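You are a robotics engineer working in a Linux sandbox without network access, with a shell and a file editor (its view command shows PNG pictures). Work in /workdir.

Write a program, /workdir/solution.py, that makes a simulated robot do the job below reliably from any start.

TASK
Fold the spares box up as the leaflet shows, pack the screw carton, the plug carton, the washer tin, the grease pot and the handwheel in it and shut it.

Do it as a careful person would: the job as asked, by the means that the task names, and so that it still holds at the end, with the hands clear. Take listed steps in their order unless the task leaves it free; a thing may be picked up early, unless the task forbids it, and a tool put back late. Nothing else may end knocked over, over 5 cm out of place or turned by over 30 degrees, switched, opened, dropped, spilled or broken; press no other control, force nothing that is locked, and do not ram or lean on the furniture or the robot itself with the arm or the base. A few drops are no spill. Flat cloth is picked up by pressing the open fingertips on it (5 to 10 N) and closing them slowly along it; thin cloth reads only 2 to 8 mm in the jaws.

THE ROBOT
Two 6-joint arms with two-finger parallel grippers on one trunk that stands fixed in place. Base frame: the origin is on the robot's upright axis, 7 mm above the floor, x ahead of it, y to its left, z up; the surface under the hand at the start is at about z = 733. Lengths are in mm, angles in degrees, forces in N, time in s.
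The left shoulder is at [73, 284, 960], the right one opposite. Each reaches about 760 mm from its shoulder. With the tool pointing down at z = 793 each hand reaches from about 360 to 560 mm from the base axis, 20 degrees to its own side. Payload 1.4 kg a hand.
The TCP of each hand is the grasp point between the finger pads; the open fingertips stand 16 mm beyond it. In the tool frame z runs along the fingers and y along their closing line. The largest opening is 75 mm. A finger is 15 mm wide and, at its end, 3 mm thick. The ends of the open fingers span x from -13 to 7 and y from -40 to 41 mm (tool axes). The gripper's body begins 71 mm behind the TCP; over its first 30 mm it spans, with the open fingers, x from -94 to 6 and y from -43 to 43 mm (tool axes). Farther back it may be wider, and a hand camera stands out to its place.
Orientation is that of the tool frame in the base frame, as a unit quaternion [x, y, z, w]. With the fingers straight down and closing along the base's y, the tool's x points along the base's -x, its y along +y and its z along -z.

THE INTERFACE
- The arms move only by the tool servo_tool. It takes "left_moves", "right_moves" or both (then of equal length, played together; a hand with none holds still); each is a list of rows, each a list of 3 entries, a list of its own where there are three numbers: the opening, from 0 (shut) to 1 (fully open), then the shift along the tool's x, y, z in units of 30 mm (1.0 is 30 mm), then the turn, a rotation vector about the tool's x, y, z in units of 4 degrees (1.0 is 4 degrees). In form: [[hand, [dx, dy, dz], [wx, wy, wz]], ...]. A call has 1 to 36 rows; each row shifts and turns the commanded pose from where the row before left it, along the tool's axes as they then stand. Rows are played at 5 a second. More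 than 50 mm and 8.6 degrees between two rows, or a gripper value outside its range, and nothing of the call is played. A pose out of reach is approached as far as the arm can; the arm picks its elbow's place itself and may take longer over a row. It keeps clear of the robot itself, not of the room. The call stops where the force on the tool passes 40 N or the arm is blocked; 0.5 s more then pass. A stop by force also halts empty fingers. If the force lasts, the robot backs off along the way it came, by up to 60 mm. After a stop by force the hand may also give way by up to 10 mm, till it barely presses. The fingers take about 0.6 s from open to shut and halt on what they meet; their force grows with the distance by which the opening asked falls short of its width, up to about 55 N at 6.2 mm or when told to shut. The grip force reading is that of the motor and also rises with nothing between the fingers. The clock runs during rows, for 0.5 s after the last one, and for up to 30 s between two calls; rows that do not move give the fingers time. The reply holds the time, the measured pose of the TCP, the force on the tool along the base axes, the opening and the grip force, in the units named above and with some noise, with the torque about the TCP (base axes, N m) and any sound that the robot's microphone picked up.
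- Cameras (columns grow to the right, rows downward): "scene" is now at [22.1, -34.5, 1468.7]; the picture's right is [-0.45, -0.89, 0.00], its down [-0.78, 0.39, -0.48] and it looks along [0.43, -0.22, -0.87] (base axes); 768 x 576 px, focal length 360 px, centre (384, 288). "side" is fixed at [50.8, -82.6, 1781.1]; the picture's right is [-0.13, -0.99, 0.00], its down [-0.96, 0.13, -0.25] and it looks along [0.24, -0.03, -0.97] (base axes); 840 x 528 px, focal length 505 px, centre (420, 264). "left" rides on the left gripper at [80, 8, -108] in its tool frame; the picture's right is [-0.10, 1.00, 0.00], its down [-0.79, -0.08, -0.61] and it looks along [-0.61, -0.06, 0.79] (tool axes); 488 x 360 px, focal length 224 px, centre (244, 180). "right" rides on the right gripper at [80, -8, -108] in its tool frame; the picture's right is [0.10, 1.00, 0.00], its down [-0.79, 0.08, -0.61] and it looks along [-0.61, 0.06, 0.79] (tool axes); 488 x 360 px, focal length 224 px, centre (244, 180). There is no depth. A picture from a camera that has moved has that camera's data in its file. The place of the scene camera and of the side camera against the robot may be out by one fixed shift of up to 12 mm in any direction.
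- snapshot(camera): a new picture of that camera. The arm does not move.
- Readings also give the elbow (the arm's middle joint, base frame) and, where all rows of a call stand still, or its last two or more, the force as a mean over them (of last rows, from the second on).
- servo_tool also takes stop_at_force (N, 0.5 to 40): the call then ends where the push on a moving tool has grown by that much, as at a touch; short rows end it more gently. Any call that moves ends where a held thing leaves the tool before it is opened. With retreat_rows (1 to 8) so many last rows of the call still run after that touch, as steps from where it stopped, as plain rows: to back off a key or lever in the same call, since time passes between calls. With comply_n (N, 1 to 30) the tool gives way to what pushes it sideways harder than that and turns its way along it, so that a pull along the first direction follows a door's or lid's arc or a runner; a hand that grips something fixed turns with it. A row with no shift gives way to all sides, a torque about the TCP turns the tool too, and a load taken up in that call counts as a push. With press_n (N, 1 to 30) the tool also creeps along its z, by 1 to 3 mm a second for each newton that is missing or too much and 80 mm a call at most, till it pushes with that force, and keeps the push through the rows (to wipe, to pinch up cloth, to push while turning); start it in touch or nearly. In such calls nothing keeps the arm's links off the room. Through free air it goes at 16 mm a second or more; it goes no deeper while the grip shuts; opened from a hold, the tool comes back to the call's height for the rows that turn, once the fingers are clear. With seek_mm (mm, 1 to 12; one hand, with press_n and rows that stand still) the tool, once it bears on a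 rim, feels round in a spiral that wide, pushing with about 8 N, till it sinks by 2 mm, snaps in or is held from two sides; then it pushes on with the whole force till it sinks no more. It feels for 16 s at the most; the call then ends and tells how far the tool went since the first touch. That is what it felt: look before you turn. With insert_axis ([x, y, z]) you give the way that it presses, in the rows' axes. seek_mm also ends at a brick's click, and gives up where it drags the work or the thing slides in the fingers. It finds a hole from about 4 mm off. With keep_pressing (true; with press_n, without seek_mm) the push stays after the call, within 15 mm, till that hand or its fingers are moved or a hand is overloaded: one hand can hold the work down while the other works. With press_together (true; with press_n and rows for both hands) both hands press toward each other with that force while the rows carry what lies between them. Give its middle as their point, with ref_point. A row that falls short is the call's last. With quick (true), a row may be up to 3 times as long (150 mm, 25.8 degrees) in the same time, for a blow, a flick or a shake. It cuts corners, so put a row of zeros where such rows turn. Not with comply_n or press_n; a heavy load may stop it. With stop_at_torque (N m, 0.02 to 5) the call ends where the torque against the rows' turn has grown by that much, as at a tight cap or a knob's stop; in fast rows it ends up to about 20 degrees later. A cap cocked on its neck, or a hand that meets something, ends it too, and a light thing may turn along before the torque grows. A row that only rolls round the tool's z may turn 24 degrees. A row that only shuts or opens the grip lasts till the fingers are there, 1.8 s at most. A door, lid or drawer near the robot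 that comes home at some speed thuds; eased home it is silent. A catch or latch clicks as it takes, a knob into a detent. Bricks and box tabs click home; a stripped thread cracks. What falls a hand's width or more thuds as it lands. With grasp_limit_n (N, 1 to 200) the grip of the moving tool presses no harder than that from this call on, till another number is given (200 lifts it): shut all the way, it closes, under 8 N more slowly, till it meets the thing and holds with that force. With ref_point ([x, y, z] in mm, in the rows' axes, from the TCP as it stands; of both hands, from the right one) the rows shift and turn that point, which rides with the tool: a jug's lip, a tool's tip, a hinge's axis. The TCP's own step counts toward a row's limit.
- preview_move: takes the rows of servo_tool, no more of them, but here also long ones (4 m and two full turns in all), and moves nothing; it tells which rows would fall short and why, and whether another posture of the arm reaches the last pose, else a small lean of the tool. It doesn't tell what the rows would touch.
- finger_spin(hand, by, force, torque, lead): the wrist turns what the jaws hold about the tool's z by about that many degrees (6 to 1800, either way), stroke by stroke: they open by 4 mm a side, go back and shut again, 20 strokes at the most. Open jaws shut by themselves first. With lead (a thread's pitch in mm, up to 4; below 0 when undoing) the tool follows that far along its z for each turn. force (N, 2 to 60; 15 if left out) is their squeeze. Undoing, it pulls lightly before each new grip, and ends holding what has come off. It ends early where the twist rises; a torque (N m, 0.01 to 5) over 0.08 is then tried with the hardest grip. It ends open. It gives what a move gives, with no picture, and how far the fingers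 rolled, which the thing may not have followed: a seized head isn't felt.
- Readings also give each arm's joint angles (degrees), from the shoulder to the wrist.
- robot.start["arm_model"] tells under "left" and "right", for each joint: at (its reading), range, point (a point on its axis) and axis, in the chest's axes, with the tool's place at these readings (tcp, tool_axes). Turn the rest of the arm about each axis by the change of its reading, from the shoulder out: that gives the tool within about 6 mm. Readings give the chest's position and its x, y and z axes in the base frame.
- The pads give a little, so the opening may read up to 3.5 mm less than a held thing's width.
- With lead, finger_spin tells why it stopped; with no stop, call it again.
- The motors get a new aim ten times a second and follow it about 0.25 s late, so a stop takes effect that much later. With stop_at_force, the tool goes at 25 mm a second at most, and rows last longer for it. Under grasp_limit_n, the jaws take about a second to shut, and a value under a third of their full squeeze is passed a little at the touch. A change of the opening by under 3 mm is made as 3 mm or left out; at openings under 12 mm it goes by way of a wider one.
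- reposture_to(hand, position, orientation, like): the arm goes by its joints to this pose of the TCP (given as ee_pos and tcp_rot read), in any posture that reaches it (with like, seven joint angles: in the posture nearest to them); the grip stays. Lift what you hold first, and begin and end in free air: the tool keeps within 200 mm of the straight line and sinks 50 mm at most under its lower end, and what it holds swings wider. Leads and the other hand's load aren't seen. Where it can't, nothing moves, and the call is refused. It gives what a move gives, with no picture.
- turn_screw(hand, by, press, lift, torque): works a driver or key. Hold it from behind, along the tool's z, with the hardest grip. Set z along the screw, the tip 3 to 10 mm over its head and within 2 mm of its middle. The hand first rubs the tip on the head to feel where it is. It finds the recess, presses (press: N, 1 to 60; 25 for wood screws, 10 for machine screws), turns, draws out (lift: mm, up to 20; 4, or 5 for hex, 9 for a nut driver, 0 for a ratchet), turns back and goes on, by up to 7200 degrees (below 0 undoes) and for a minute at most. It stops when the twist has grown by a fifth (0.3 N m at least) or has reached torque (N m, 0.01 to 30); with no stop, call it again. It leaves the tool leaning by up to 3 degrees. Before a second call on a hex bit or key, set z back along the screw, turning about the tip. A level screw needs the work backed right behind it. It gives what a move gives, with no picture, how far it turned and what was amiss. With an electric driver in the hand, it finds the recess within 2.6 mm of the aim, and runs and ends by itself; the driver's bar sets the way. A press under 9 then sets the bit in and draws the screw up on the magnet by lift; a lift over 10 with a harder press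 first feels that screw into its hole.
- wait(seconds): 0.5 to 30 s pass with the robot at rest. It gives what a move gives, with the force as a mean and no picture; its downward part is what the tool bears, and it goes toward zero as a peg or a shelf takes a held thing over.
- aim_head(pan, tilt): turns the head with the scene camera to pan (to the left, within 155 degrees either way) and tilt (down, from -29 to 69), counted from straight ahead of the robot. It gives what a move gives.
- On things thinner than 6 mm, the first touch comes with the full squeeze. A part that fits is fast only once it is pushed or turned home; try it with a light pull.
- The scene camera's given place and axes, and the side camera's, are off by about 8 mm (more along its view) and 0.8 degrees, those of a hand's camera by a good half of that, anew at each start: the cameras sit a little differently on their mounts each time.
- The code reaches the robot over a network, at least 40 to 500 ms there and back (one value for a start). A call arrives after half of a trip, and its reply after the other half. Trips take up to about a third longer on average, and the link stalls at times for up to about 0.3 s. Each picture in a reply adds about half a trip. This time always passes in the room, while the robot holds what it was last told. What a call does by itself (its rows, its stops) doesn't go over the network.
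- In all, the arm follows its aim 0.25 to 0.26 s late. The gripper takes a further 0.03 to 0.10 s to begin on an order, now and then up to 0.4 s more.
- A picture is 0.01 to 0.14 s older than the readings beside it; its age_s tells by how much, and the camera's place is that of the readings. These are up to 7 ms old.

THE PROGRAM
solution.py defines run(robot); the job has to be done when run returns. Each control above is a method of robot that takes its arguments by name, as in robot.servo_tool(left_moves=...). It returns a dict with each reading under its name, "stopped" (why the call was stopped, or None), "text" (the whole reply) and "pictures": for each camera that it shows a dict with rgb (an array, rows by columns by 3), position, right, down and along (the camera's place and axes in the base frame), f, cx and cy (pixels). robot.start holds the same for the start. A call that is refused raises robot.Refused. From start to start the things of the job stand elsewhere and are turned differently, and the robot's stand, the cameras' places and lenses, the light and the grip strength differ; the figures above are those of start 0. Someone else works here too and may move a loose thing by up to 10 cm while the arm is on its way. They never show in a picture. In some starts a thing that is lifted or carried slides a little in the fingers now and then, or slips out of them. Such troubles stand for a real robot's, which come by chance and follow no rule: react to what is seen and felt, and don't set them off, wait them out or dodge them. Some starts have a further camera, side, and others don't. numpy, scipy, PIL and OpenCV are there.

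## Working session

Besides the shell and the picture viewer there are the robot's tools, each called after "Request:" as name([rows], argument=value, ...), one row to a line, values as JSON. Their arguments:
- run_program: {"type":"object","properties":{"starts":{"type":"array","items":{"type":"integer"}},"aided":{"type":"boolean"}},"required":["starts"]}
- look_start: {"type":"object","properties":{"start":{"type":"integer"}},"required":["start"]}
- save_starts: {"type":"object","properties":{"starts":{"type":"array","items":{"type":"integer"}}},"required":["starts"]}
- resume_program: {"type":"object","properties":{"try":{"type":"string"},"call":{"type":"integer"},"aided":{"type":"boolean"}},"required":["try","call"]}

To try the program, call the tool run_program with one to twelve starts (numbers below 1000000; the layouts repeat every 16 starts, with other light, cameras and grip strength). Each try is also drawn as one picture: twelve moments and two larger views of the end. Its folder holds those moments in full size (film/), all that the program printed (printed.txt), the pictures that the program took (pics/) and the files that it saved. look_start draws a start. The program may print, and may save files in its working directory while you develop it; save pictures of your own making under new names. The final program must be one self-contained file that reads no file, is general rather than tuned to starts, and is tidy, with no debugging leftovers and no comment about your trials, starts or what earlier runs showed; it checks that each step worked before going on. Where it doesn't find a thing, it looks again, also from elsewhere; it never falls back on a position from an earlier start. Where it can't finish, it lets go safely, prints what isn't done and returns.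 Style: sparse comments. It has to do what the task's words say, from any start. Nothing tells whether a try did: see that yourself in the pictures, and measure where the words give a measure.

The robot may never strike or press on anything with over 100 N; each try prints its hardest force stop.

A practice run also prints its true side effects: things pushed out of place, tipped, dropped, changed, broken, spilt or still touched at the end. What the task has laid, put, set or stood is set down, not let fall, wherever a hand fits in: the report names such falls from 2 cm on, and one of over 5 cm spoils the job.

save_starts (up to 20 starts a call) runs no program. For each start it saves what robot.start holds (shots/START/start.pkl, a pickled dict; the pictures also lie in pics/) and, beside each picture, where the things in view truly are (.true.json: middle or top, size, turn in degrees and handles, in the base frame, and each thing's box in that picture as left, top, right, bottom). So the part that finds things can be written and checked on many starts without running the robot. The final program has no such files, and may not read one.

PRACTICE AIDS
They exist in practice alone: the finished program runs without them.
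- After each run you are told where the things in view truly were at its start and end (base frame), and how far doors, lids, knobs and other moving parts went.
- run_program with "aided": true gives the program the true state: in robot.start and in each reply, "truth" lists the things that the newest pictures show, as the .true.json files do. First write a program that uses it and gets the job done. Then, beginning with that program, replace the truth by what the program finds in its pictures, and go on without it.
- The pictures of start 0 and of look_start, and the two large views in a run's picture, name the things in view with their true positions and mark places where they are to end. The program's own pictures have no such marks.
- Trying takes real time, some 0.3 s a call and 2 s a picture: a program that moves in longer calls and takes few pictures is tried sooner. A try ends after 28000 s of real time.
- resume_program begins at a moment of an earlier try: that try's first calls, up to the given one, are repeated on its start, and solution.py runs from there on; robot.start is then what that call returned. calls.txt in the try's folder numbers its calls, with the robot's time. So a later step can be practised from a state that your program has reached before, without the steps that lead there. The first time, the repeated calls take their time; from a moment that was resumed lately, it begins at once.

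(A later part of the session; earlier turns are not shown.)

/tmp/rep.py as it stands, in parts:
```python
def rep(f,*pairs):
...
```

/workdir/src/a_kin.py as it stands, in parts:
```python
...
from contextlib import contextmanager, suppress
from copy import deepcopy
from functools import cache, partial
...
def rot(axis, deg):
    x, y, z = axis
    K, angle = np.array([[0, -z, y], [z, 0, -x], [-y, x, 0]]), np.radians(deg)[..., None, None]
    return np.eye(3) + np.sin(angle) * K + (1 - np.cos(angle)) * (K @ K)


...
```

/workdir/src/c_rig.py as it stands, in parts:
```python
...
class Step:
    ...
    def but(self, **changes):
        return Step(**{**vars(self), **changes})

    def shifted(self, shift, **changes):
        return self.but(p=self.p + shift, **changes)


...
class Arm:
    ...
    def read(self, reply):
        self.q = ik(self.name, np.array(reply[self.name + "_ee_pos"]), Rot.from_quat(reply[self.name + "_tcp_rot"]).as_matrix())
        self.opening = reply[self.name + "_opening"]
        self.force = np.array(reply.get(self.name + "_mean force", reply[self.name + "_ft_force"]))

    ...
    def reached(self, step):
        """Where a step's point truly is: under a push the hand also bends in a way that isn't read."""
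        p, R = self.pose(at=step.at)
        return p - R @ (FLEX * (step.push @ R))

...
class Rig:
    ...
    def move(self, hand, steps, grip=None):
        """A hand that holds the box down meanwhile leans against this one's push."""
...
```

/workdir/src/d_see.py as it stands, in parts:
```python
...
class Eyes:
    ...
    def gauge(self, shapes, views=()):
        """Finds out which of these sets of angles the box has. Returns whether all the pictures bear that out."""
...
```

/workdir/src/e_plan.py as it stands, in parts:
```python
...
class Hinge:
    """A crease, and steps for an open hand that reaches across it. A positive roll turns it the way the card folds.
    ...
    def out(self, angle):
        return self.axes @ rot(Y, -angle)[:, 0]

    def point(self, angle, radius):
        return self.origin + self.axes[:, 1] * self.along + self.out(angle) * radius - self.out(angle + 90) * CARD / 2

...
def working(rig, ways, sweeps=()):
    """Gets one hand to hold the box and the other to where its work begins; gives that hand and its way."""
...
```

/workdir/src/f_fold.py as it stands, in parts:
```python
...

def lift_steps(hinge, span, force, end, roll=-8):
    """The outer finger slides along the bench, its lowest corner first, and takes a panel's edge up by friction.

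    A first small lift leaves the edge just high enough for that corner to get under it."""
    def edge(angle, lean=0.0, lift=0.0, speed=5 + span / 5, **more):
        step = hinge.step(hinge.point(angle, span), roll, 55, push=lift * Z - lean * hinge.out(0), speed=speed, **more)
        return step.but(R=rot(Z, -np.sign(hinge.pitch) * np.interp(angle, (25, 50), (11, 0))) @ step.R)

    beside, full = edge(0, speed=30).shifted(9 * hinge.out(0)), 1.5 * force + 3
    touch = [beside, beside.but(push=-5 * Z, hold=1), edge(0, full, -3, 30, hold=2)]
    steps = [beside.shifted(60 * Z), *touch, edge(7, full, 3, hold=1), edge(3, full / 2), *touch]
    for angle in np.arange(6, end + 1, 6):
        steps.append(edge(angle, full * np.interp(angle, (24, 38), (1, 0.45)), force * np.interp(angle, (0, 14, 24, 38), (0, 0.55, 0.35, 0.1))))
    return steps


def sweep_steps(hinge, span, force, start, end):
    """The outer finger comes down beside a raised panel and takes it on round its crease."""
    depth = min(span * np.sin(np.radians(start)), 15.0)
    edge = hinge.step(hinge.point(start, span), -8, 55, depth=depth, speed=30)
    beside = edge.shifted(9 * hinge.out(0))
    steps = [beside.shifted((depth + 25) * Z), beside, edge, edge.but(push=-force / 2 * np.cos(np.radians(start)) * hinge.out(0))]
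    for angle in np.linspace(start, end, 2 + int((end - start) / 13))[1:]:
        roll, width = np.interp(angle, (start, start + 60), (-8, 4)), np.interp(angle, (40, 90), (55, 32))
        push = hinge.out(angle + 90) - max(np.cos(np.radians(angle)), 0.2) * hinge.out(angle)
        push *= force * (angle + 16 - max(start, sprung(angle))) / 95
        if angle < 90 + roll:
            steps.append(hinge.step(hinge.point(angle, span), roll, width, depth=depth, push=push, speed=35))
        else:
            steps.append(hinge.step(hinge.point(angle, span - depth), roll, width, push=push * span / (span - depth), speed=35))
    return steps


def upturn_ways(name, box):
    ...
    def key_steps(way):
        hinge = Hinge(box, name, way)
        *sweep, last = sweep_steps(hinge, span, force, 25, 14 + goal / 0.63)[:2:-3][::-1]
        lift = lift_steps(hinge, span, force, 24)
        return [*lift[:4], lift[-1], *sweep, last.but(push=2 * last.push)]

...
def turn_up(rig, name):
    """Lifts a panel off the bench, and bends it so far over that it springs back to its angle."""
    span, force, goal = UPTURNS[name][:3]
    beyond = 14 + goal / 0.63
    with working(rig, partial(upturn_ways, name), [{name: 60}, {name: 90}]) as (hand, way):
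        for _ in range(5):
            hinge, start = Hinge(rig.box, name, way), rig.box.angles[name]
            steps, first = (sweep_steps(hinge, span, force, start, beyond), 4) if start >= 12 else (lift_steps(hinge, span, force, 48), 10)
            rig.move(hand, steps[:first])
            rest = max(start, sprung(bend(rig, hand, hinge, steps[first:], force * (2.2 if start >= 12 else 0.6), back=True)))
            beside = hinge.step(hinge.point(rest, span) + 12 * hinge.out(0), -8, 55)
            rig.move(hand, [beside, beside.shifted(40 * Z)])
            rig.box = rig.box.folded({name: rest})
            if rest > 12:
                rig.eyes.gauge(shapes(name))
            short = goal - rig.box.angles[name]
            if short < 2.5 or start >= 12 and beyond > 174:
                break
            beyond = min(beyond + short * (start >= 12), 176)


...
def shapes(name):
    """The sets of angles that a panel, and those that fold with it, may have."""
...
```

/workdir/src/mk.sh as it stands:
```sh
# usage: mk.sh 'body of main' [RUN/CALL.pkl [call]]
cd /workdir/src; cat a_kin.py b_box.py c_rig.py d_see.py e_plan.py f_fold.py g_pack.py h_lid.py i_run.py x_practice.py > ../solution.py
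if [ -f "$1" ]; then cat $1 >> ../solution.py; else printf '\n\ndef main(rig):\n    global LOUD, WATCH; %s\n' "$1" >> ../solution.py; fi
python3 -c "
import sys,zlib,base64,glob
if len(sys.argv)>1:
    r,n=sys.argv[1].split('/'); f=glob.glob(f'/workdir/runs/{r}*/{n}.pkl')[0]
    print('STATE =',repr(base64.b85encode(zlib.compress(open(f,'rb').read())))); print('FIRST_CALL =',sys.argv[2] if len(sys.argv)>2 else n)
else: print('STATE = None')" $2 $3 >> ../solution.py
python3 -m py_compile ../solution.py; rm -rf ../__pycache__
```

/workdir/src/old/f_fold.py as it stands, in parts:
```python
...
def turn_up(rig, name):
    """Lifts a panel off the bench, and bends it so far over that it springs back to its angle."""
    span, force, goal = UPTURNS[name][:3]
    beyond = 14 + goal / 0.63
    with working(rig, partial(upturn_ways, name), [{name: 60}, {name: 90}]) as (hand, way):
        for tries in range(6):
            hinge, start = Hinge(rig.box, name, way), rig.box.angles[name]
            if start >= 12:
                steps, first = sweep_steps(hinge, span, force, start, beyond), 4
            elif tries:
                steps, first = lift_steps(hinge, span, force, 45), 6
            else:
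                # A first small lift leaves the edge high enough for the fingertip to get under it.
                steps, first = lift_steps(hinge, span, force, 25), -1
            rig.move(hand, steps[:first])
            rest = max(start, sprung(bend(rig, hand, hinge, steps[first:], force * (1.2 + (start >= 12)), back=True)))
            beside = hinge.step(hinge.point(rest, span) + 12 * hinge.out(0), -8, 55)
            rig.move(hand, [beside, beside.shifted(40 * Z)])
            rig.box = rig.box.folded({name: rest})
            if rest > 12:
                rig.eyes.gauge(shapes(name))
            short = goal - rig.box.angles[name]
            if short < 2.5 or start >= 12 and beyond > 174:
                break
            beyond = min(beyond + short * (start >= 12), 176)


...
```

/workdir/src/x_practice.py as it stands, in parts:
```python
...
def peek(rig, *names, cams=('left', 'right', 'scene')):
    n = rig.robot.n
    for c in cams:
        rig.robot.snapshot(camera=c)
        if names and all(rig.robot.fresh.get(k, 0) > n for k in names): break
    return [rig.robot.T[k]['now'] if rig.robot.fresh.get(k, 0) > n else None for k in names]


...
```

Request:
resume_program(try="121_start4", call=49, aided=true)

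```text
start 4: the program ran to its end; ended at 267 s after 132 calls; force stops 0; side effects: none; picture: runs/125_start4/film.png
truly, at the start (base frame, mm): spares box middle [277.0, 114.0, 735.0], turned 50.0 degrees; screw carton middle [582.0, 98.0, 744.0], turned -172.0 degrees; spares box inside top [276.0, 115.0, 736.0], turned 50.0 degrees; plug carton middle [528.0, -80.0, 744.0], turned 152.0 degrees; washer tin middle [643.0, -9.0, 743.0], turned -101.0 degrees; grease pot middle [614.0, -111.0, 745.0], turned -165.0 degrees; handwheel middle [527.0, -187.0, 745.0], turned -127.0 degrees; spares box back wall middle [188.0, 188.0, 735.0], turned to -0.0 degrees (shut 90.0, open 0.0); spares box left front ear middle [287.0, -58.0, 735.0], turned to -0.0 degrees (shut 90.0, open 0.0); spares box left side middle [197.0, 16.0, 735.0], turned to 0.0 degrees (shut 90.0, open 0.0); spares box front wall middle [367.0, 39.0, 735.0], turned to -0.0 degrees (shut 90.0, open 0.0); spares box right side middle [358.0, 211.0, 735.0], turned to 0.0 degrees (shut 90.0, open 0.0); spares box wall top middle [388.0, 21.0, 735.0], turned to -0.0 degrees (shut 90.0, open 0.0); spares box right back ear middle [269.0, 284.0, 735.0], turned to 0.0 degrees (shut 90.0, open 0.0); spares box inner wall middle [409.0, 4.0, 735.0], turned to 0.0 degrees (shut 90.0, open 0.0); spares box right front ear middle [448.0, 135.0, 735.0], turned to -0.0 degrees (shut 90.0, open 0.0)
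truly, at the end (base frame, mm): spares box middle [277.0, 114.0, 735.0], turned 50.0 degrees; screw carton middle [582.0, 98.0, 744.0], turned -172.0 degrees; spares box inside top [276.0, 115.0, 736.0], turned 50.0 degrees; plug carton middle [528.0, -80.0, 744.0], turned 152.0 degrees; washer tin middle [643.0, -9.0, 743.0], turned -101.0 degrees; grease pot middle [614.0, -111.0, 745.0], turned -165.0 degrees; handwheel middle [527.0, -187.0, 745.0], turned -127.0 degrees; spares box left front ear middle [288.0, -58.0, 735.0], turned to 0.0 degrees (shut 90.0, open 0.0); spares box left side middle [197.0, 17.0, 735.0], turned to 0.0 degrees (shut 90.0, open 0.0); spares box front wall middle [367.0, 40.0, 735.0], turned to 0.0 degrees (shut 90.0, open 0.0); spares box wall top middle [388.0, 22.0, 735.0], turned to -0.0 degrees (shut 90.0, open 0.0); spares box inner wall middle [410.0, 5.0, 735.0], turned to -0.0 degrees (shut 90.0, open 0.0); leaflet middle [425.0, 368.0, 880.0], turned -40.0 degrees; spares box left back ear middle [108.0, 91.0, 735.0], turned to 0.0 degrees (shut 90.0, open 0.0); spares box right back ear middle [269.0, 285.0, 735.0], turned to 0.0 degrees (shut 90.0, open 0.0); spares box back wall middle [188.0, 188.0, 735.0], turned to 0.0 degrees (shut 90.0, open 0.0)
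truly, parts that move: spares box back wall turns from 90 (shut) to 0 (open) degrees: -0 at the start, -0 to -0 on the way, 0 at the end; spares box left front ear turns from 90 (shut) to 0 (open) degrees: -0 at the start, -0 to -0 on the way, 0 at the end; spares box left side turns from 90 (shut) to 0 (open) degrees: 0 at the start, 0 to 0 on the way, 0 at the end; spares box front wall turns from 90 (shut) to 0 (open) degrees: -0 at the start, -0 to -0 on the way, 0 at the end; spares box right side turns from 90 (shut) to 0 (open) degrees: 0 at the start, 0 to 13.6 on the way, 0.7 at the end; spares box wall top turns from 90 (shut) to 0 (open) degrees: -0 at the start, -0 to -0 on the way, -0 at the end; spares box right back ear turns from 90 (shut) to 0 (open) degrees: 0 at the start, 0 to 0 on the way, 0 at the end; spares box inner wall turns from 90 (shut) to 0 (open) degrees: 0 at the start, 0 to 0 on the way, -0 at the end
(-50, -1, 20)
5 [20, 11, -8] [ 48.2 -48.5  -0.6] 14:-0.4,4.3 16:-0.5,4.8 18:-0.3,6.4 SLIP [ 5. -2. -3.]
5 [20, 11, -8] [ 48.5 -49.8  -0.7] 18:-0.5,5.3 21:-0.6,6.8 24:-0.5,7.3 SLIP [ 5. -0. -3.]
8 [20, 11, -8] [ 48.4 -50.1  -1. ] 18:-0.5,6.1 21:-0.5,8.4 24:-0.5,8.7 SLIP [ 8. -3. -4.]
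5 [20, 11, -16] [ 48.5 -53.4  -0.5] 16:-0.5,3.6 18:-0.3,4.8 21:-0.3,5.3 SLIP [ 6. -2. -2.]
8 [20, 11, -16] [ 48.3 -53.3  -0.7] 18:-0.4,5.9 21:-0.4,6.3 24:-0.2,8.0 SLIP [ 9. -2. -3.]
5 [20, 25, -24] [ 49.2 -50.2  -0.2] 8:-0.5,0.8 11:-0.4,1.5 14:-0.6,2.1 SLIP [ 6. -5. -2.]
5 [20, 11, -24] [ 49.2 -50.3  -0.5] 18:-0.3,5.2 21:-0.4,6.1 24:-0.5,6.9 SLIP [ 7. -2. -3.]
5 [0, 0, -8] [ 47.4 -49.5  -1.1] 11:0.2,2.5 14:0.2,4.1 16:0.2,5.7 SLIP [ 5. -0. -3.]
5 [0, 0, -16] [ 47.4 -49.   -0.8] 14:-0.2,4.0 16:0.1,5.0 18:-0.1,6.4 SLIP [ 6.  0. -3.]
5 [0, 0, -24] [ 47.6 -55.7  -0.1] 6:-0.2,0.4 8:-0.1,2.6 11:-0.2,3.7 SLIP [ 5. -3. -3.]
5 [0, 0, -4] [ 48.9 -49.3  -1.4] 14:-0.1,5.4 16:0.1,6.4 18:0.0,8.1 SLIP [ 4. -2. -3.]
5 [0, 0, 6] [ 57.  -51.5   6.9] SLIP [ 4. -2. -3.]
11 [20, 11, -8] [ 48.7 -53.8  -1.3] 24:-0.1,8.7 26:-0.1,10.7 28:-0.2,11.6 SLIP [13. -3. -3.]
14 [20, 11, -8] [ 49.1 -51.7  -1.5] 24:-0.2,9.0 26:-0.4,11.9 28:-0.4,12.8 [13.6] [15. -1. -3.]
```

```bash
cd /workdir/src; cat > ../exp/e2.py <<'E'


def main(rig):
    name = NAME; span, force = 49, 6.5
    with working(rig, partial(upturn_ways, name), [{name: 60}, {name: 90}]) as (hand, way):
        print(way); hinge = Hinge(rig.box, name, way); arm = rig.arms[hand]
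        for lean, s, p0, y0, p1, y1 in CASES:
            def edge(angle, pitch, yaw, lean=0.0, lift=0.0, roll=-8, **more):
                step = Hinge(rig.box, name, (*way[:2], -16 * s)).step(hinge.point(angle, span), roll, 55, push=lift * Z - lean * hinge.out(0), speed=8, **more)
                return step.but(R=rot(Z, -s * yaw) @ Hinge(rig.box, name, (*way[:2], s * pitch)).step(step.p, roll, 55).R)
            beside = edge(0, p0, y0).shifted(9 * hinge.out(0), speed=30); st = edge(0, p0, y0, lean, -3, hold=2).but(speed=30)
            rig.move(hand, [beside.shifted(20 * Z, speed=60), beside, beside.but(push=-5 * Z, hold=1), st])
            q0 = (arm.reached(st) - hinge.origin) @ hinge.axes; out = []
            seq = [('up', edge(0, p0, y0, lean)), ('up', edge(16, p0, y0, lean))] + [(f'p{p:.0f}', edge(16, p, y0, lean)) for p in np.linspace(p0, p1, 6)[1:]] + [(f'y{y:.0f}', edge(16, p1, y, lean)) for y in np.linspace(y0, y1, 5)[1:]]
            seq += [('less', edge(16, p1, y1, 7))] + [(f'a{a}', edge(a, p1, y1, 7)) for a in (21, 26, 29, 32)]
            for tag, st in seq:
                rig.move(hand, [st]); d = (arm.reached(st) - hinge.origin) @ hinge.axes - q0
                if d[0] < -6: out.append(tag + 'SLIP'); break
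                out.append(f'{tag}:{d[0]:.1f},{d[1]:.1f},{d[2]:.1f}({peek(rig, name, cams=(hand,))[0]})')
                if d[2] > 11: break
            print(lean, s, p0, q0.round(1), *out)
            if 'SLIP' not in out[-1]: rig.move(hand, [edge(6, p1, y1, 3)])
        rig.move(hand, [beside.shifted(60 * Z)])
NAME = 'right side'
CASES = [(12, 1, 0, -5, 18, 8), (12, 1, -6, -8, 14, 8), (12, -1, -6, -8, 14, 8)]
E
sh mk.sh ../exp/e2.py 121_start4/49
```

```text
(no output)
```

Request:
resume_program(try="121_start4", call=49, aided=true)

```text
start 4: the program ran to its end; ended at 162 s after 46 calls; force stops 0; side effects: none; picture: runs/126_start4/film.png
truly, at the start (base frame, mm): spares box middle [277.0, 114.0, 735.0], turned 50.0 degrees; screw carton middle [582.0, 98.0, 744.0], turned -172.0 degrees; spares box inside top [276.0, 115.0, 736.0], turned 50.0 degrees; plug carton middle [528.0, -80.0, 744.0], turned 152.0 degrees; washer tin middle [643.0, -9.0, 743.0], turned -101.0 degrees; grease pot middle [614.0, -111.0, 745.0], turned -165.0 degrees; handwheel middle [527.0, -187.0, 745.0], turned -127.0 degrees; spares box back wall middle [188.0, 188.0, 735.0], turned to -0.0 degrees (shut 90.0, open 0.0); spares box left front ear middle [287.0, -58.0, 735.0], turned to -0.0 degrees (shut 90.0, open 0.0); spares box left side middle [197.0, 16.0, 735.0], turned to 0.0 degrees (shut 90.0, open 0.0); spares box front wall middle [367.0, 39.0, 735.0], turned to -0.0 degrees (shut 90.0, open 0.0); spares box right side middle [358.0, 211.0, 735.0], turned to 0.0 degrees (shut 90.0, open 0.0); spares box wall top middle [388.0, 21.0, 735.0], turned to -0.0 degrees (shut 90.0, open 0.0); spares box right back ear middle [269.0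, 284.0, 735.0], turned to 0.0 degrees (shut 90.0, open 0.0); spares box inner wall middle [409.0, 4.0, 735.0], turned to 0.0 degrees (shut 90.0, open 0.0); spares box right front ear middle [448.0, 135.0, 735.0], turned to -0.0 degrees (shut 90.0, open 0.0)
truly, at the end (base frame, mm): spares box middle [277.0, 114.0, 735.0], turned 50.0 degrees; screw carton middle [582.0, 98.0, 744.0], turned -172.0 degrees; spares box inside top [276.0, 115.0, 736.0], turned 50.0 degrees; plug carton middle [528.0, -80.0, 744.0], turned 152.0 degrees; washer tin middle [643.0, -9.0, 743.0], turned -101.0 degrees; grease pot middle [614.0, -111.0, 745.0], turned -165.0 degrees; handwheel middle [527.0, -187.0, 745.0], turned -127.0 degrees; spares box left front ear middle [288.0, -58.0, 735.0], turned to 0.0 degrees (shut 90.0, open 0.0); spares box left side middle [197.0, 17.0, 735.0], turned to 0.0 degrees (shut 90.0, open 0.0); spares box front wall middle [367.0, 40.0, 735.0], turned to 0.0 degrees (shut 90.0, open 0.0); spares box wall top middle [388.0, 22.0, 735.0], turned to -0.0 degrees (shut 90.0, open 0.0); spares box inner wall middle [410.0, 5.0, 735.0], turned to -0.0 degrees (shut 90.0, open 0.0); leaflet middle [423.0, 368.0, 880.0], turned -41.0 degrees; spares box left back ear middle [108.0, 91.0, 735.0], turned to 0.0 degrees (shut 90.0, open 0.0); spares box right back ear middle [269.0, 285.0, 735.0], turned to 0.0 degrees (shut 90.0, open 0.0); spares box back wall middle [188.0, 188.0, 735.0], turned to -0.0 degrees (shut 90.0, open 0.0)
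truly, parts that move: spares box back wall turns from 90 (shut) to 0 (open) degrees: -0 at the start, -0 to -0 on the way, -0 at the end; spares box left front ear turns from 90 (shut) to 0 (open) degrees: -0 at the start, -0 to -0 on the way, 0 at the end; spares box left side turns from 90 (shut) to 0 (open) degrees: 0 at the start, 0 to 0 on the way, 0 at the end; spares box front wall turns from 90 (shut) to 0 (open) degrees: -0 at the start, -0 to -0 on the way, 0 at the end; spares box right side turns from 90 (shut) to 0 (open) degrees: 0 at the start, 0 to 11.2 on the way, -0 at the end; spares box wall top turns from 90 (shut) to 0 (open) degrees: -0 at the start, -0 to -0 on the way, -0 at the end; spares box right back ear turns from 90 (shut) to 0 (open) degrees: 0 at the start, 0 to 0 on the way, 0 at the end; spares box inner wall turns from 90 (shut) to 0 (open) degrees: 0 at the start, 0 to 0 on the way, -0 at the end
(-50, -1, 20)
12 1 0 [ 47.1 -49.5  -1.8] up:0.3,-0.1,0.3(-0.0) up:-0.1,0.1,7.1(7.5) p4SLIP
12 1 -6 [ 46.9 -49.2  -1.6] up:0.4,0.2,0.0(-0.0) up:0.0,0.0,7.3(7.7) p-2:-0.7,0.1,9.8(11.2) p2:-0.2,-0.2,9.0(10.4) p6:-0.4,-0.3,8.9(10.4) p10SLIP
12 -1 -6 [ 47.8 -51.   -1.6] up:0.2,-0.2,0.2(-0.0) up:-0.3,-0.1,6.0(6.3) p-2:-1.5,-0.3,8.2(8.8) p2:-1.7,-0.2,8.1(8.8) p6:-1.9,0.2,8.1(9.1) p10:-2.0,0.5,8.3(9.3) p14SLIP
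```

```bash
cd /workdir/src; python3 - <<'E'
s=open('../exp/e2.py').read()
a=s.index("            seq = [('up'"); b=s.index("            for tag, st in seq")
s=s[:a]+"""            seq = [('up', edge(0, p0, y0, lean)), ('up', edge(10, p0, y0, lean))] + [(f'p{p:.0f}', edge(10, p, y0, lean)) for p in np.linspace(p0, p1, 4)[1:]] + [(f'y{y:.0f}', edge(10, p1, y, lean)) for y in np.linspace(y0, y1, 4)[1:]]
            seq += [('roll', edge(10, p1, y1, 10, roll=-14)), ('less', edge(10, p1, y1, 6, roll=-20))] + [(f'a{a}', edge(a, p1, y1, 6, roll=-20)) for a in (16, 21, 26, 29, 32)]
"""+s[b:]
s=s[:s.index("CASES = ")]+"CASES = [(14, 1, -8, -8, 8, 8), (14, 1, -4, -8, 14, 8), (14, -1, 0, -8, 18, 8), (14, -1, -6, -8, 12, 8)]\n"
open('../exp/e2.py','w').write(s)
E
sh mk.sh ../exp/e2.py 121_start4/49
```

```text
(no output)
```

Request:
resume_program(try="121_start4", call=49, aided=true)

```text
start 4: the program ran to its end; ended at 223 s after 126 calls; force stops 0; side effects: none; picture: runs/127_start4/film.png
truly, at the start (base frame, mm): spares box middle [277.0, 114.0, 735.0], turned 50.0 degrees; screw carton middle [582.0, 98.0, 744.0], turned -172.0 degrees; spares box inside top [276.0, 115.0, 736.0], turned 50.0 degrees; plug carton middle [528.0, -80.0, 744.0], turned 152.0 degrees; washer tin middle [643.0, -9.0, 743.0], turned -101.0 degrees; grease pot middle [614.0, -111.0, 745.0], turned -165.0 degrees; handwheel middle [527.0, -187.0, 745.0], turned -127.0 degrees; spares box back wall middle [188.0, 188.0, 735.0], turned to -0.0 degrees (shut 90.0, open 0.0); spares box left front ear middle [287.0, -58.0, 735.0], turned to -0.0 degrees (shut 90.0, open 0.0); spares box left side middle [197.0, 16.0, 735.0], turned to 0.0 degrees (shut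 90.0, open 0.0); spares box front wall middle [367.0, 39.0, 735.0], turned to -0.0 degrees (shut 90.0, open 0.0); spares box right side middle [358.0, 211.0, 735.0], turned to 0.0 degrees (shut 90.0, open 0.0); spares box wall top middle [388.0, 21.0, 735.0], turned to -0.0 degrees (shut 90.0, open 0.0); spares box right back ear middle [269.0, 284.0, 735.0], turned to 0.0 degrees (shut 90.0, open 0.0); spares box inner wall middle [409.0, 4.0, 735.0], turned to 0.0 degrees (shut 90.0, open 0.0); spares box right front ear middle [448.0, 135.0, 735.0], turned to -0.0 degrees (shut 90.0, open 0.0)
truly, at the end (base frame, mm): spares box middle [277.0, 114.0, 735.0], turned 51.0 degrees; screw carton middle [582.0, 98.0, 744.0], turned -172.0 degrees; spares box inside top [275.0, 115.0, 736.0], turned 51.0 degrees; plug carton middle [528.0, -80.0, 744.0], turned 152.0 degrees; washer tin middle [643.0, -9.0, 743.0], turned -101.0 degrees; grease pot middle [614.0, -111.0, 745.0], turned -165.0 degrees; handwheel middle [527.0, -187.0, 745.0], turned -127.0 degrees; spares box left front ear middle [287.0, -58.0, 735.0], turned to 0.0 degrees (shut 90.0, open 0.0); spares box left side middle [196.0, 16.0, 735.0], turned to 0.1 degrees (shut 90.0, open 0.0); spares box front wall middle [366.0, 40.0, 735.0], turned to 0.0 degrees (shut 90.0, open 0.0); spares box wall top middle [388.0, 22.0, 735.0], turned to -0.0 degrees (shut 90.0, open 0.0); spares box inner wall middle [409.0, 5.0, 735.0], turned to -0.0 degrees (shut 90.0, open 0.0); leaflet middle [423.0, 368.0, 880.0], turned -41.0 degrees; spares box left back ear middle [107.0, 90.0, 735.0], turned to -0.0 degrees (shut 90.0, open 0.0); spares box right back ear middle [268.0, 284.0, 737.0], turned to 0.0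 degrees (shut 90.0, open 0.0); spares box back wall middle [187.0, 188.0, 735.0], turned to 0.0 degrees (shut 90.0, open 0.0)
truly, parts that move: spares box back wall turns from 90 (shut) to 0 (open) degrees: -0 at the start, -0 to -0 on the way, 0 at the end; spares box left front ear turns from 90 (shut) to 0 (open) degrees: -0 at the start, -0 to -0 on the way, 0 at the end; spares box left side turns from 90 (shut) to 0 (open) degrees: 0 at the start, 0 to 0.1 on the way, 0.1 at the end; spares box front wall turns from 90 (shut) to 0 (open) degrees: -0 at the start, -0 to -0 on the way, 0 at the end; spares box right side turns from 90 (shut) to 0 (open) degrees: 0 at the start, 0 to 17.6 on the way, 4.7 at the end; spares box wall top turns from 90 (shut) to 0 (open) degrees: -0 at the start, -0 to -0 on the way, -0 at the end; spares box right back ear turns from 90 (shut) to 0 (open) degrees: 0 at the start, 0 to 0 on the way, 0 at the end; spares box inner wall turns from 90 (shut) to 0 (open) degrees: 0 at the start, 0 to 0 on the way, -0 at the end
(-50, -1, 20)
14 1 -8 [ 46.7 -49.7  -1.8] up:0.4,0.1,0.3(-0.0) up:0.3,0.2,3.3(2.6) p-3:-0.1,-0.0,6.3(6.6) p3:0.3,-0.3,5.6(6.3) p8:0.3,-0.5,5.5(6.2) y-3:0.7,-0.9,4.1(3.3) y3:1.0,-0.9,2.9(3.6) y8:1.8,-0.7,3.6(4.6) roll:0.9,-0.8,5.2(6.6) less:0.6,-0.7,4.4(5.2) a16:1.3,-1.2,6.7(6.8) a21:1.3,-0.6,9.2(10.1) a26:1.3,-0.8,11.6(12.7)
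14 1 -4 [ 47.  -50.2  -1.5] up:0.3,0.0,0.2(1.1) up:0.4,-0.1,3.4(4.2) p2:-0.4,0.4,5.3(7.4) p8:-0.3,-0.1,4.4(6.5) p14:0.1,-0.7,4.1(6.5) y-3:0.1,-0.8,2.8(4.9) y3:0.4,-0.9,3.0(4.8) y8:1.6,-0.8,3.3(4.8) roll:0.8,-1.0,4.5(6.7) less:1.1,-0.8,4.0(5.6) a16:1.3,-0.7,5.8(7.1) a21:2.1,-0.6,6.8(7.8) a26:1.3,-0.6,9.7(11.3) a29:1.0,-0.7,11.4(13.4)
14 -1 0 [ 47.1 -51.4  -1.6] up:0.4,-0.1,0.4(1.4) up:0.3,0.2,2.9(4.0) p6:-1.1,0.0,3.8(5.3) p12:-1.2,0.3,4.4(6.2) p18:-1.3,0.2,4.2(6.7) y-3:-0.6,0.8,4.3(7.0) y3:-0.3,0.7,4.2(6.6) y8:0.8,0.8,4.2(6.7) roll:-0.7,1.2,4.7(7.3) less:-1.0,1.0,4.8(6.9) a16:-0.4,1.2,6.8(8.5) a21:-0.2,1.6,10.6(12.9) a26:-1.5,1.3,15.0(17.6)
14 -1 -6 [ 47.1 -51.6  -1.5] up:0.4,-0.1,0.2(4.7) up:-0.0,0.0,2.7(7.1) p0:-1.4,-0.4,4.5(9.7) p6:-1.8,-0.6,4.5(10.0) p12:-2.2,-0.4,5.1(10.8) y-3:-2.6,-0.7,5.5(11.7) y3:-2.5,-0.7,5.8(11.7) y8:-1.9,-0.6,6.0(11.8) roll:-1.7,0.0,4.7(10.8) less:-2.1,-0.0,5.1(10.2) a16:-1.6,0.2,7.7(12.6) a21:-2.1,0.6,11.3(16.9)
```

```bash
cd /workdir/dev; cat rep.py P.py dall.sh; python3 - <<'E'
from rep import rep
rep('f_fold.py', ('def lift_steps', 'def sweep_steps'), '''def lift_steps(hinge, span, force, end, roll=-8):
    """The outer finger gets under a panel's edge and lifts it.

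    Leaning on the edge with one corner, it rocks over onto the other, which takes the edge up by friction
    just far enough for that other corner to be turned in under it."""
    def edge(angle, lean=0.0, lift=0.0, pitch=14, yaw=9, speed=5 + span / 5, **more):
        rocked = copy(hinge)
        rocked.pitch = sign * pitch
        step = rocked.step(hinge.point(angle, span), roll, 55, push=lift * Z - lean * hinge.out(0), speed=speed, **more)
        return step.but(R=rot(Z, -sign * yaw) @ step.R, at=step.at * (np.sign(pitch), 1, 1))

    sign, full = np.sign(hinge.pitch), force + 5.5
    beside = edge(0, 0, 0, -8, -9, 30).shifted(9 * hinge.out(0))
    steps = [beside.shifted(60 * Z), beside, beside.but(push=-5 * Z, hold=1), edge(0, full, -3, -8, -9, 30, hold=2),
             edge(0, full, -1.5, yaw=-9, hold=1), edge(0, full, -1, hold=1)]
    for angle in np.arange(6, end + 1, 6):
        steps.append(edge(angle, full * np.interp(angle, (18, 36), (1, 0.45)), force * np.interp(angle, (0, 14, 24, 38), (0, 0.55, 0.35, 0.1))))
    return steps


''', "else (lift_steps(hinge, span, force, 48), 10)", "else (lift_steps(hinge, span, force, 48), 6)",
"return [*lift[:4], lift[-1], *sweep", "return [*lift[:2], *lift[3:6], lift[-1], *sweep",
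"""            if rest > 12:
                rig.eyes.gauge(shapes(name))
""", """            if start >= 12:
                rig.eyes.gauge(shapes(name))
""")
rep('a_kin.py', 'from copy import deepcopy', 'from copy import copy, deepcopy')
E
cd ../src; sh mk.sh 'LOUD=True; WATCH=("right side",); turn_up(rig, "right side")' 121_start4/49
```

```text
def rep(f,*pairs):
    s=open('/workdir/src/'+f).read()
    for a,b in zip(pairs[::2],pairs[1::2]):
        if isinstance(a,tuple):
            i=s.index(a[0]); j=s.index(a[1],i+1) if a[1] else len(s); s=s[:i]+b+s[j:]
        else:
            assert s.count(a)==1,(s.count(a),a); s=s.replace(a,b)
    open('/workdir/src/'+f,'w').write(s)
import sys,pickle,time,os
sys.dont_write_bytecode=True
for _f in ('a_kin','b_box','c_rig','d_see','e_plan','f_fold','g_pack','h_lid','i_run','x_practice'): exec(compile(open(f'/workdir/src/{_f}.py').read(),f'/workdir/src/{_f}.py','exec'))
from ut import truth
class Fake:
    class Refused(Exception): pass
    def __init__(s,n):
        s.start=pickle.load(open(f'/workdir/shots/{n}/start.pkl','rb')); s.r={k:v for k,v in s.start.items() if k!='arm_model'}; s.r['text']=''; s.rows=0
    def put(s,h,q): p,R=frames(h,q)[2:]; s.r[h+'_ee_pos']=p;s.r[h+'_tcp_rot']=Rot.from_matrix(R).as_quat()
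    def servo_tool(s,**k):
        s.rows+=len(k.get('left_moves') or k['right_moves'])+3
        for h in HANDS: s.put(h,s.rig.arms[h].aim)
        return s.r
    def __getattr__(s,n): return lambda **k:s.r
def scene(n):
    """rig for a layout, in the true frame"""
    R=Fake(n); R.rig=rig=Rig(Spy(R)); T=truth(n); b=T['spares box']; z=b['foot_top_z'][0]; rig.box=Box([*b['centre'][:2],z],b['yaw'])
    v=View('scene',R.start['pictures']['scene']); rig.bench,rig.walls=find_room(v,v.lens(np.zeros(7)),z)
    m,A,h=rig.walls[2]; B=rig.bench[0][1]
    u=(np.array(T['leaflet']['centre'])@B)[1] if 'leaflet' in T else (rig.bench[0][0]@B)[1]-rig.bench[0][2][1]+570
    rig.walls[2]=(m+B[:,1]*(u-m@B[:,1]),A,h)
    for a in rig.arms.values(): a.doubt=0
    for k,s in spares().items():
        if k in T: s.foot,s.yaw=np.r_[T[k]['centre'][:2],z],T[k]['yaw']; rig.spares[k]=s
    rig.B=B; rig.byaw=bearing(B[:,0]); rig.wall=(rig.bench[0][0]@B)[0]+rig.bench[0][2][0]
    return rig
def blind():
    global FLEX,LOUD,save,deliver,log_end
    FLEX=FLEX*0; LOUD=True; save=lambda rig,tag:log(tag); log_end=lambda *a:0
    Eyes.confirm=Eyes.track=Eyes.gauge=Eyes.count_spares=lambda *a,**k:0
    Eyes.inspect=lambda e,s:e.rig.park(*HANDS)
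    def deliver(rig,name,goals):
        sp=rig.spares[name]
        for i in range(5):
            t=transfers(rig,name,goals)
            if t: sp.foot=sp.foot+t[0].steps[2].p-t[0].way.p; sp.yaw=rig.box.yaw+90; log(round(float(t[0].merit))); return
            d=draws(rig,name); log('draw')
            if not d: break
            sp.foot=sp.foot+d[0].steps[2].p-d[0].way.p
        log('CANNOT PACK'); sp.foot=goals[0]
def load(f):
    """rig from a saved state, on the fake robot"""
    import base64,zlib,glob
    global FIRST_CALL
    r,n=f.split('/'); f=glob.glob(f'/workdir/runs/{r}*/{n}.pkl')[0]; FIRST_CALL=int(n)
    R=Fake(0); R.rig=rig=begin(R,base64.b85encode(zlib.compress(open(f,'rb').read())))
    for h in HANDS: R.put(h,rig.arms[h].q)
    return rig
def keep(rig,n,k): pickle.dump((rig.box.centre,rig.box.yaw,rig.box.angles,{a:(s.foot,s.yaw) for a,s in rig.spares.items()},rig.packed),open(f'/workdir/dev/st/{n}_{k}.pkl','wb'))
def at(n,k):
    rig=scene(n); c,y,a,S,rig.packed=pickle.load(open(f'/workdir/dev/st/{n}_{k}.pkl','rb')); rig.box=Box(c,y,a)
    rig.spares={name:s for name,s in rig.spares.items() if name in S}
    for name,s in rig.spares.items(): s.foot,s.yaw=S[name]
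    rig.park(*HANDS); return rig
def plot(rigs,out='/workdir/v/a.png',k=0.55):
    ims=[]
    for rig in rigs:
        im=np.full((int(750*k),int(1000*k),3),255,np.uint8); px=lambda p:np.int32(np.c_[(450-p[:,1])*k,(850-p[:,0])*k])
        for m,A,h in rig.bench+rig.walls[2:]+TRUNK: cv2.polylines(im,[px(m+(np.array([(-1,-1,-1),(1,-1,-1),(1,1,-1),(-1,1,-1)])*h)@A.T)],True,(0,128,0))
        for n in PANELS: cv2.polylines(im,[px(rig.box.outline(n))],True,(0,90,160))
        for n,s in rig.spares.items(): cv2.polylines(im,[px(s.foot+s.outline(s.yaw))],True,(200,0,0)); cv2.putText(im,n[0],tuple(map(int,px(s.foot[None])[0]+(-4,4))),0,0.4,(0,0,0))
        ims.append(im)
    ims+=[ims[0]*0]*(-len(ims)%min(3,len(ims))); cv2.imwrite(out,np.vstack([np.hstack(ims[i:i+3]) for i in range(0,len(ims),3)]))
cd /workdir/dev; export OMP_NUM_THREADS=1 OPENBLAS_NUM_THREADS=1
echo "$@" | tr ' ' '\n' | xargs -P2 -I{} sh -c 'python3 dry.py {} > /tmp/dry{}.txt 2>&1'
for n in "$@"; do sed -E 's/peak[0-9]+,-?[0-9]N //g; s/\([-0-9, ]+\) //g; s/slid . 0 0 //g; s/slid . 0 /hop/g; s/7[45]\.[0-9] //g; s/#[0-9]+ //; s/^[0-9]+s //; s/place [-0-9inf]+->[-0-9]+ />/; s/plan(-[0-9]+) (.) +[-0-9,]* /\1\2 /g; s/FAILED the hands cannot get at the box//; s/(screw|plug|washer|grease) //g; s/\[.*\]//' /tmp/dry$n.txt | tr '\n' ' ' | cut -c1-520; echo; done
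```

Request:
resume_program(try="121_start4", call=49, aided=true)

```text
start 4: the program ran to its end; ended at 227 s after 133 calls; force stops 0; side effects: none; picture: runs/128_start4/film.png
truly, at the start (base frame, mm): spares box middle [277.0, 114.0, 735.0], turned 50.0 degrees; screw carton middle [582.0, 98.0, 744.0], turned -172.0 degrees; spares box inside top [276.0, 115.0, 736.0], turned 50.0 degrees; plug carton middle [528.0, -80.0, 744.0], turned 152.0 degrees; washer tin middle [643.0, -9.0, 743.0], turned -101.0 degrees; grease pot middle [614.0, -111.0, 745.0], turned -165.0 degrees; handwheel middle [527.0, -187.0, 745.0], turned -127.0 degrees; spares box back wall middle [188.0, 188.0, 735.0], turned to -0.0 degrees (shut 90.0, open 0.0); spares box left front ear middle [287.0, -58.0, 735.0], turned to -0.0 degrees (shut 90.0, open 0.0); spares box left side middle [197.0, 16.0, 735.0], turned to 0.0 degrees (shut 90.0, open 0.0); spares box front wall middle [367.0, 39.0, 735.0], turned to -0.0 degrees (shut 90.0, open 0.0); spares box right side middle [358.0, 211.0, 735.0], turned to 0.0 degrees (shut 90.0, open 0.0); spares box wall top middle [388.0, 21.0, 735.0], turned to -0.0 degrees (shut 90.0, open 0.0); spares box right back ear middle [269.0, 284.0, 735.0], turned to 0.0 degrees (shut 90.0, open 0.0); spares box inner wall middle [409.0, 4.0, 735.0], turned to 0.0 degrees (shut 90.0, open 0.0); spares box right front ear middle [448.0, 135.0, 735.0], turned to -0.0 degrees (shut 90.0, open 0.0)
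truly, at the end (base frame, mm): spares box middle [277.0, 113.0, 735.0], turned 50.0 degrees; screw carton middle [582.0, 98.0, 744.0], turned -172.0 degrees; spares box inside top [276.0, 114.0, 736.0], turned 50.0 degrees; plug carton middle [528.0, -80.0, 744.0], turned 152.0 degrees; washer tin middle [643.0, -9.0, 743.0], turned -101.0 degrees; grease pot middle [614.0, -111.0, 745.0], turned -165.0 degrees; handwheel middle [527.0, -187.0, 745.0], turned -127.0 degrees; spares box left front ear middle [287.0, -59.0, 735.0], turned to 0.0 degrees (shut 90.0, open 0.0); spares box left side middle [196.0, 16.0, 735.0], turned to 0.0 degrees (shut 90.0, open 0.0); spares box front wall middle [366.0, 39.0, 735.0], turned to 0.0 degrees (shut 90.0, open 0.0); spares box wall top middle [388.0, 21.0, 735.0], turned to -0.0 degrees (shut 90.0, open 0.0); spares box inner wall middle [409.0, 4.0, 735.0], turned to -0.0 degrees (shut 90.0, open 0.0); spares box right back ear middle [258.0, 271.0, 759.0], turned to -12.6 degrees (shut 90.0, open 0.0); leaflet middle [423.0, 368.0, 880.0], turned -41.0 degrees; spares box left back ear middle [107.0, 90.0, 735.0], turned to 0.0 degrees (shut 90.0, open 0.0); spares box right front ear middle [437.0, 123.0, 759.0], turned to -12.6 degrees (shut 90.0, open 0.0)
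truly, parts that move: spares box back wall turns from 90 (shut) to 0 (open) degrees: -0 at the start, -0 to -0 on the way, 0 at the end; spares box left front ear turns from 90 (shut) to 0 (open) degrees: -0 at the start, -0 to -0 on the way, 0 at the end; spares box left side turns from 90 (shut) to 0 (open) degrees: 0 at the start, 0 to 0 on the way, 0 at the end; spares box front wall turns from 90 (shut) to 0 (open) degrees: -0 at the start, -0 to -0 on the way, 0 at the end; spares box right side turns from 90 (shut) to 0 (open) degrees: 0 at the start, 0 to 147.2 on the way, 86.9 at the end; spares box wall top turns from 90 (shut) to 0 (open) degrees: -0 at the start, -0 to -0 on the way, -0 at the end; spares box right back ear turns from 90 (shut) to 0 (open) degrees: 0 at the start, -29.1 to 0 on the way, -12.6 at the end; spares box inner wall turns from 90 (shut) to 0 (open) degrees: 0 at the start, 0 to 0 on the way, -0 at the end
ff [ 1. -1.  2.] P [-7. -0.  4.] [277.0, 114.0] 
 [46.3] off [ 1. -1. -3.] P [-8. -0.  4.] [277.0, 114.0] 
 [52.7] off [ 1. -1. -3.] P [-7.  0.  3.] [277.0, 114.0] peak51,2N 
 [33.6] off [ 2. -1.  3.] P [-2. -0.  1.] [277.0, 114.0] 
 [44.8] off [ 2. -1.  3.] P [-4.  0.  1.] [277.0, 114.0] 
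 [57.5] off [ 2. -1.  3.] P [-5.  0.  1.] [277.0, 114.0] 
 [74.8] off [ 2. -1. -2.] P [-6. -0.  1.] [277.0, 114.0] 
 [90.7] off [ 2. -1. -5.] P [-6.  0.  0.] [277.0, 114.0] 
 [100.2] off [ 2. -1. -3.] P [-6. -0. -1.] [277.0, 114.0] 
 [111.5] off [ 2. -1. -2.] P [-6. -0. -2.] [277.0, 114.0] 
 [122.0] off [ 2. -1. -1.] P [-5.  0. -3.] [277.0, 114.0] 
 [134.1] off [ 2. -1. -2.] P [-4. -0. -4.] [277.0, 114.0] 
 [135.2] off [ 3. -0.  4.] P [-4.  0. -5.] [277.0, 114.0] 
 [137.6] off [4. 0. 8.] P [-3. -0. -7.] [277.0, 114.0] 
 [139.8] off [4. 0. 7.] P [-4.  0. -9.] [277.0, 114.0] 
 [142.1] off [4. 0. 6.] P [ -5.  -0. -10.] [277.0, 114.0] 
 [143.0] off [3. 0. 5.] P [ -6.  -0. -12.] [277.0, 114.0] 
 [144.5] off [ 4. -0.  5.] P [ -6.  -0. -13.] [277.0, 114.0] peak148,7N g -8/-8/-8,-22/-10/-10,84/85/85  
 [101.0] off [ 1. -2. -4.] P [-3.  0. -1.] [277.0, 114.0] 
 [113.8] off [ 2. -2. -3.] P [-3. -0. -2.] [277.0, 114.0] 
 [122.8] off [ 1. -2. -1.] P [-2. -0. -3.] [277.0, 114.0] 
 [136.7] off [ 1. -2. -2.] P [-2. -0. -4.] [277.0, 114.0] 
 [137.7] off [ 2. -1.  4.] P [-2. -0. -5.] [277.0, 114.0] 
 [140.3] off [ 3. -1.  8.] P [-1.  0. -7.] [277.0, 114.0] 
 [141.9] off [ 3. -1.  7.] P [-2.  0. -9.] [277.0, 114.0] 
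 [143.0] off [ 3. -2.  7.] P [ -3.  -0. -10.] [277.0, 114.0] 
 [144.5] off [ 3. -1.  6.] P [ -3.   0. -12.] [277.0, 114.0] 
 [145.3] off [ 3. -2.  5.] P [ -4.   0. -13.] [277.0, 114.0] peak152,7N g -10/-8/-8,-25/-13/-13,85/86/86  
 [102.0] off [-1. -1. -4.] P [-3.  0. -1.] [277.0, 114.0] 
 [110.2] off [ 0. -1. -2.] P [-2.  0. -2.] [277.0, 114.0] 
 [121.2] off [ 0. -0. -2.] P [-2.  0. -3.] [277.0, 114.0] 
 [130.4] off [ 0. -1. -1.] P [-2.  0. -4.] [277.0, 114.0] 
 [137.9] off [ 1. -0.  1.] P [-2. -0. -5.] [277.0, 114.0] 
 [139.6] off [2. 0. 5.] P [-1. -0. -6.] [277.0, 114.0] 
 [141.5] off [2. 0. 4.] P [-2.  0. -7.] [277.0, 114.0] 
 [142.7] off [ 4. -0.  9.] P [-1. -0. -9.] [277.0, 114.0] 
 [144.1] off [ 5. -0.  8.] P [ -2.  -0. -11.] [277.0, 114.0] 
 [145.2] off [ 5. -1.  7.] P [ -2.  -0. -13.] [277.0, 114.0] 
 [146.0] off [ 5. -1.  7.] P [ -3.   0. -14.] [277.0, 114.0] 
 [147.2] off [ 5. -1.  6.] P [ -4.   0. -16.] [277.0, 114.0] peak154,9N g -13/-12/-12,-29/-14/-13,87/87/88
```

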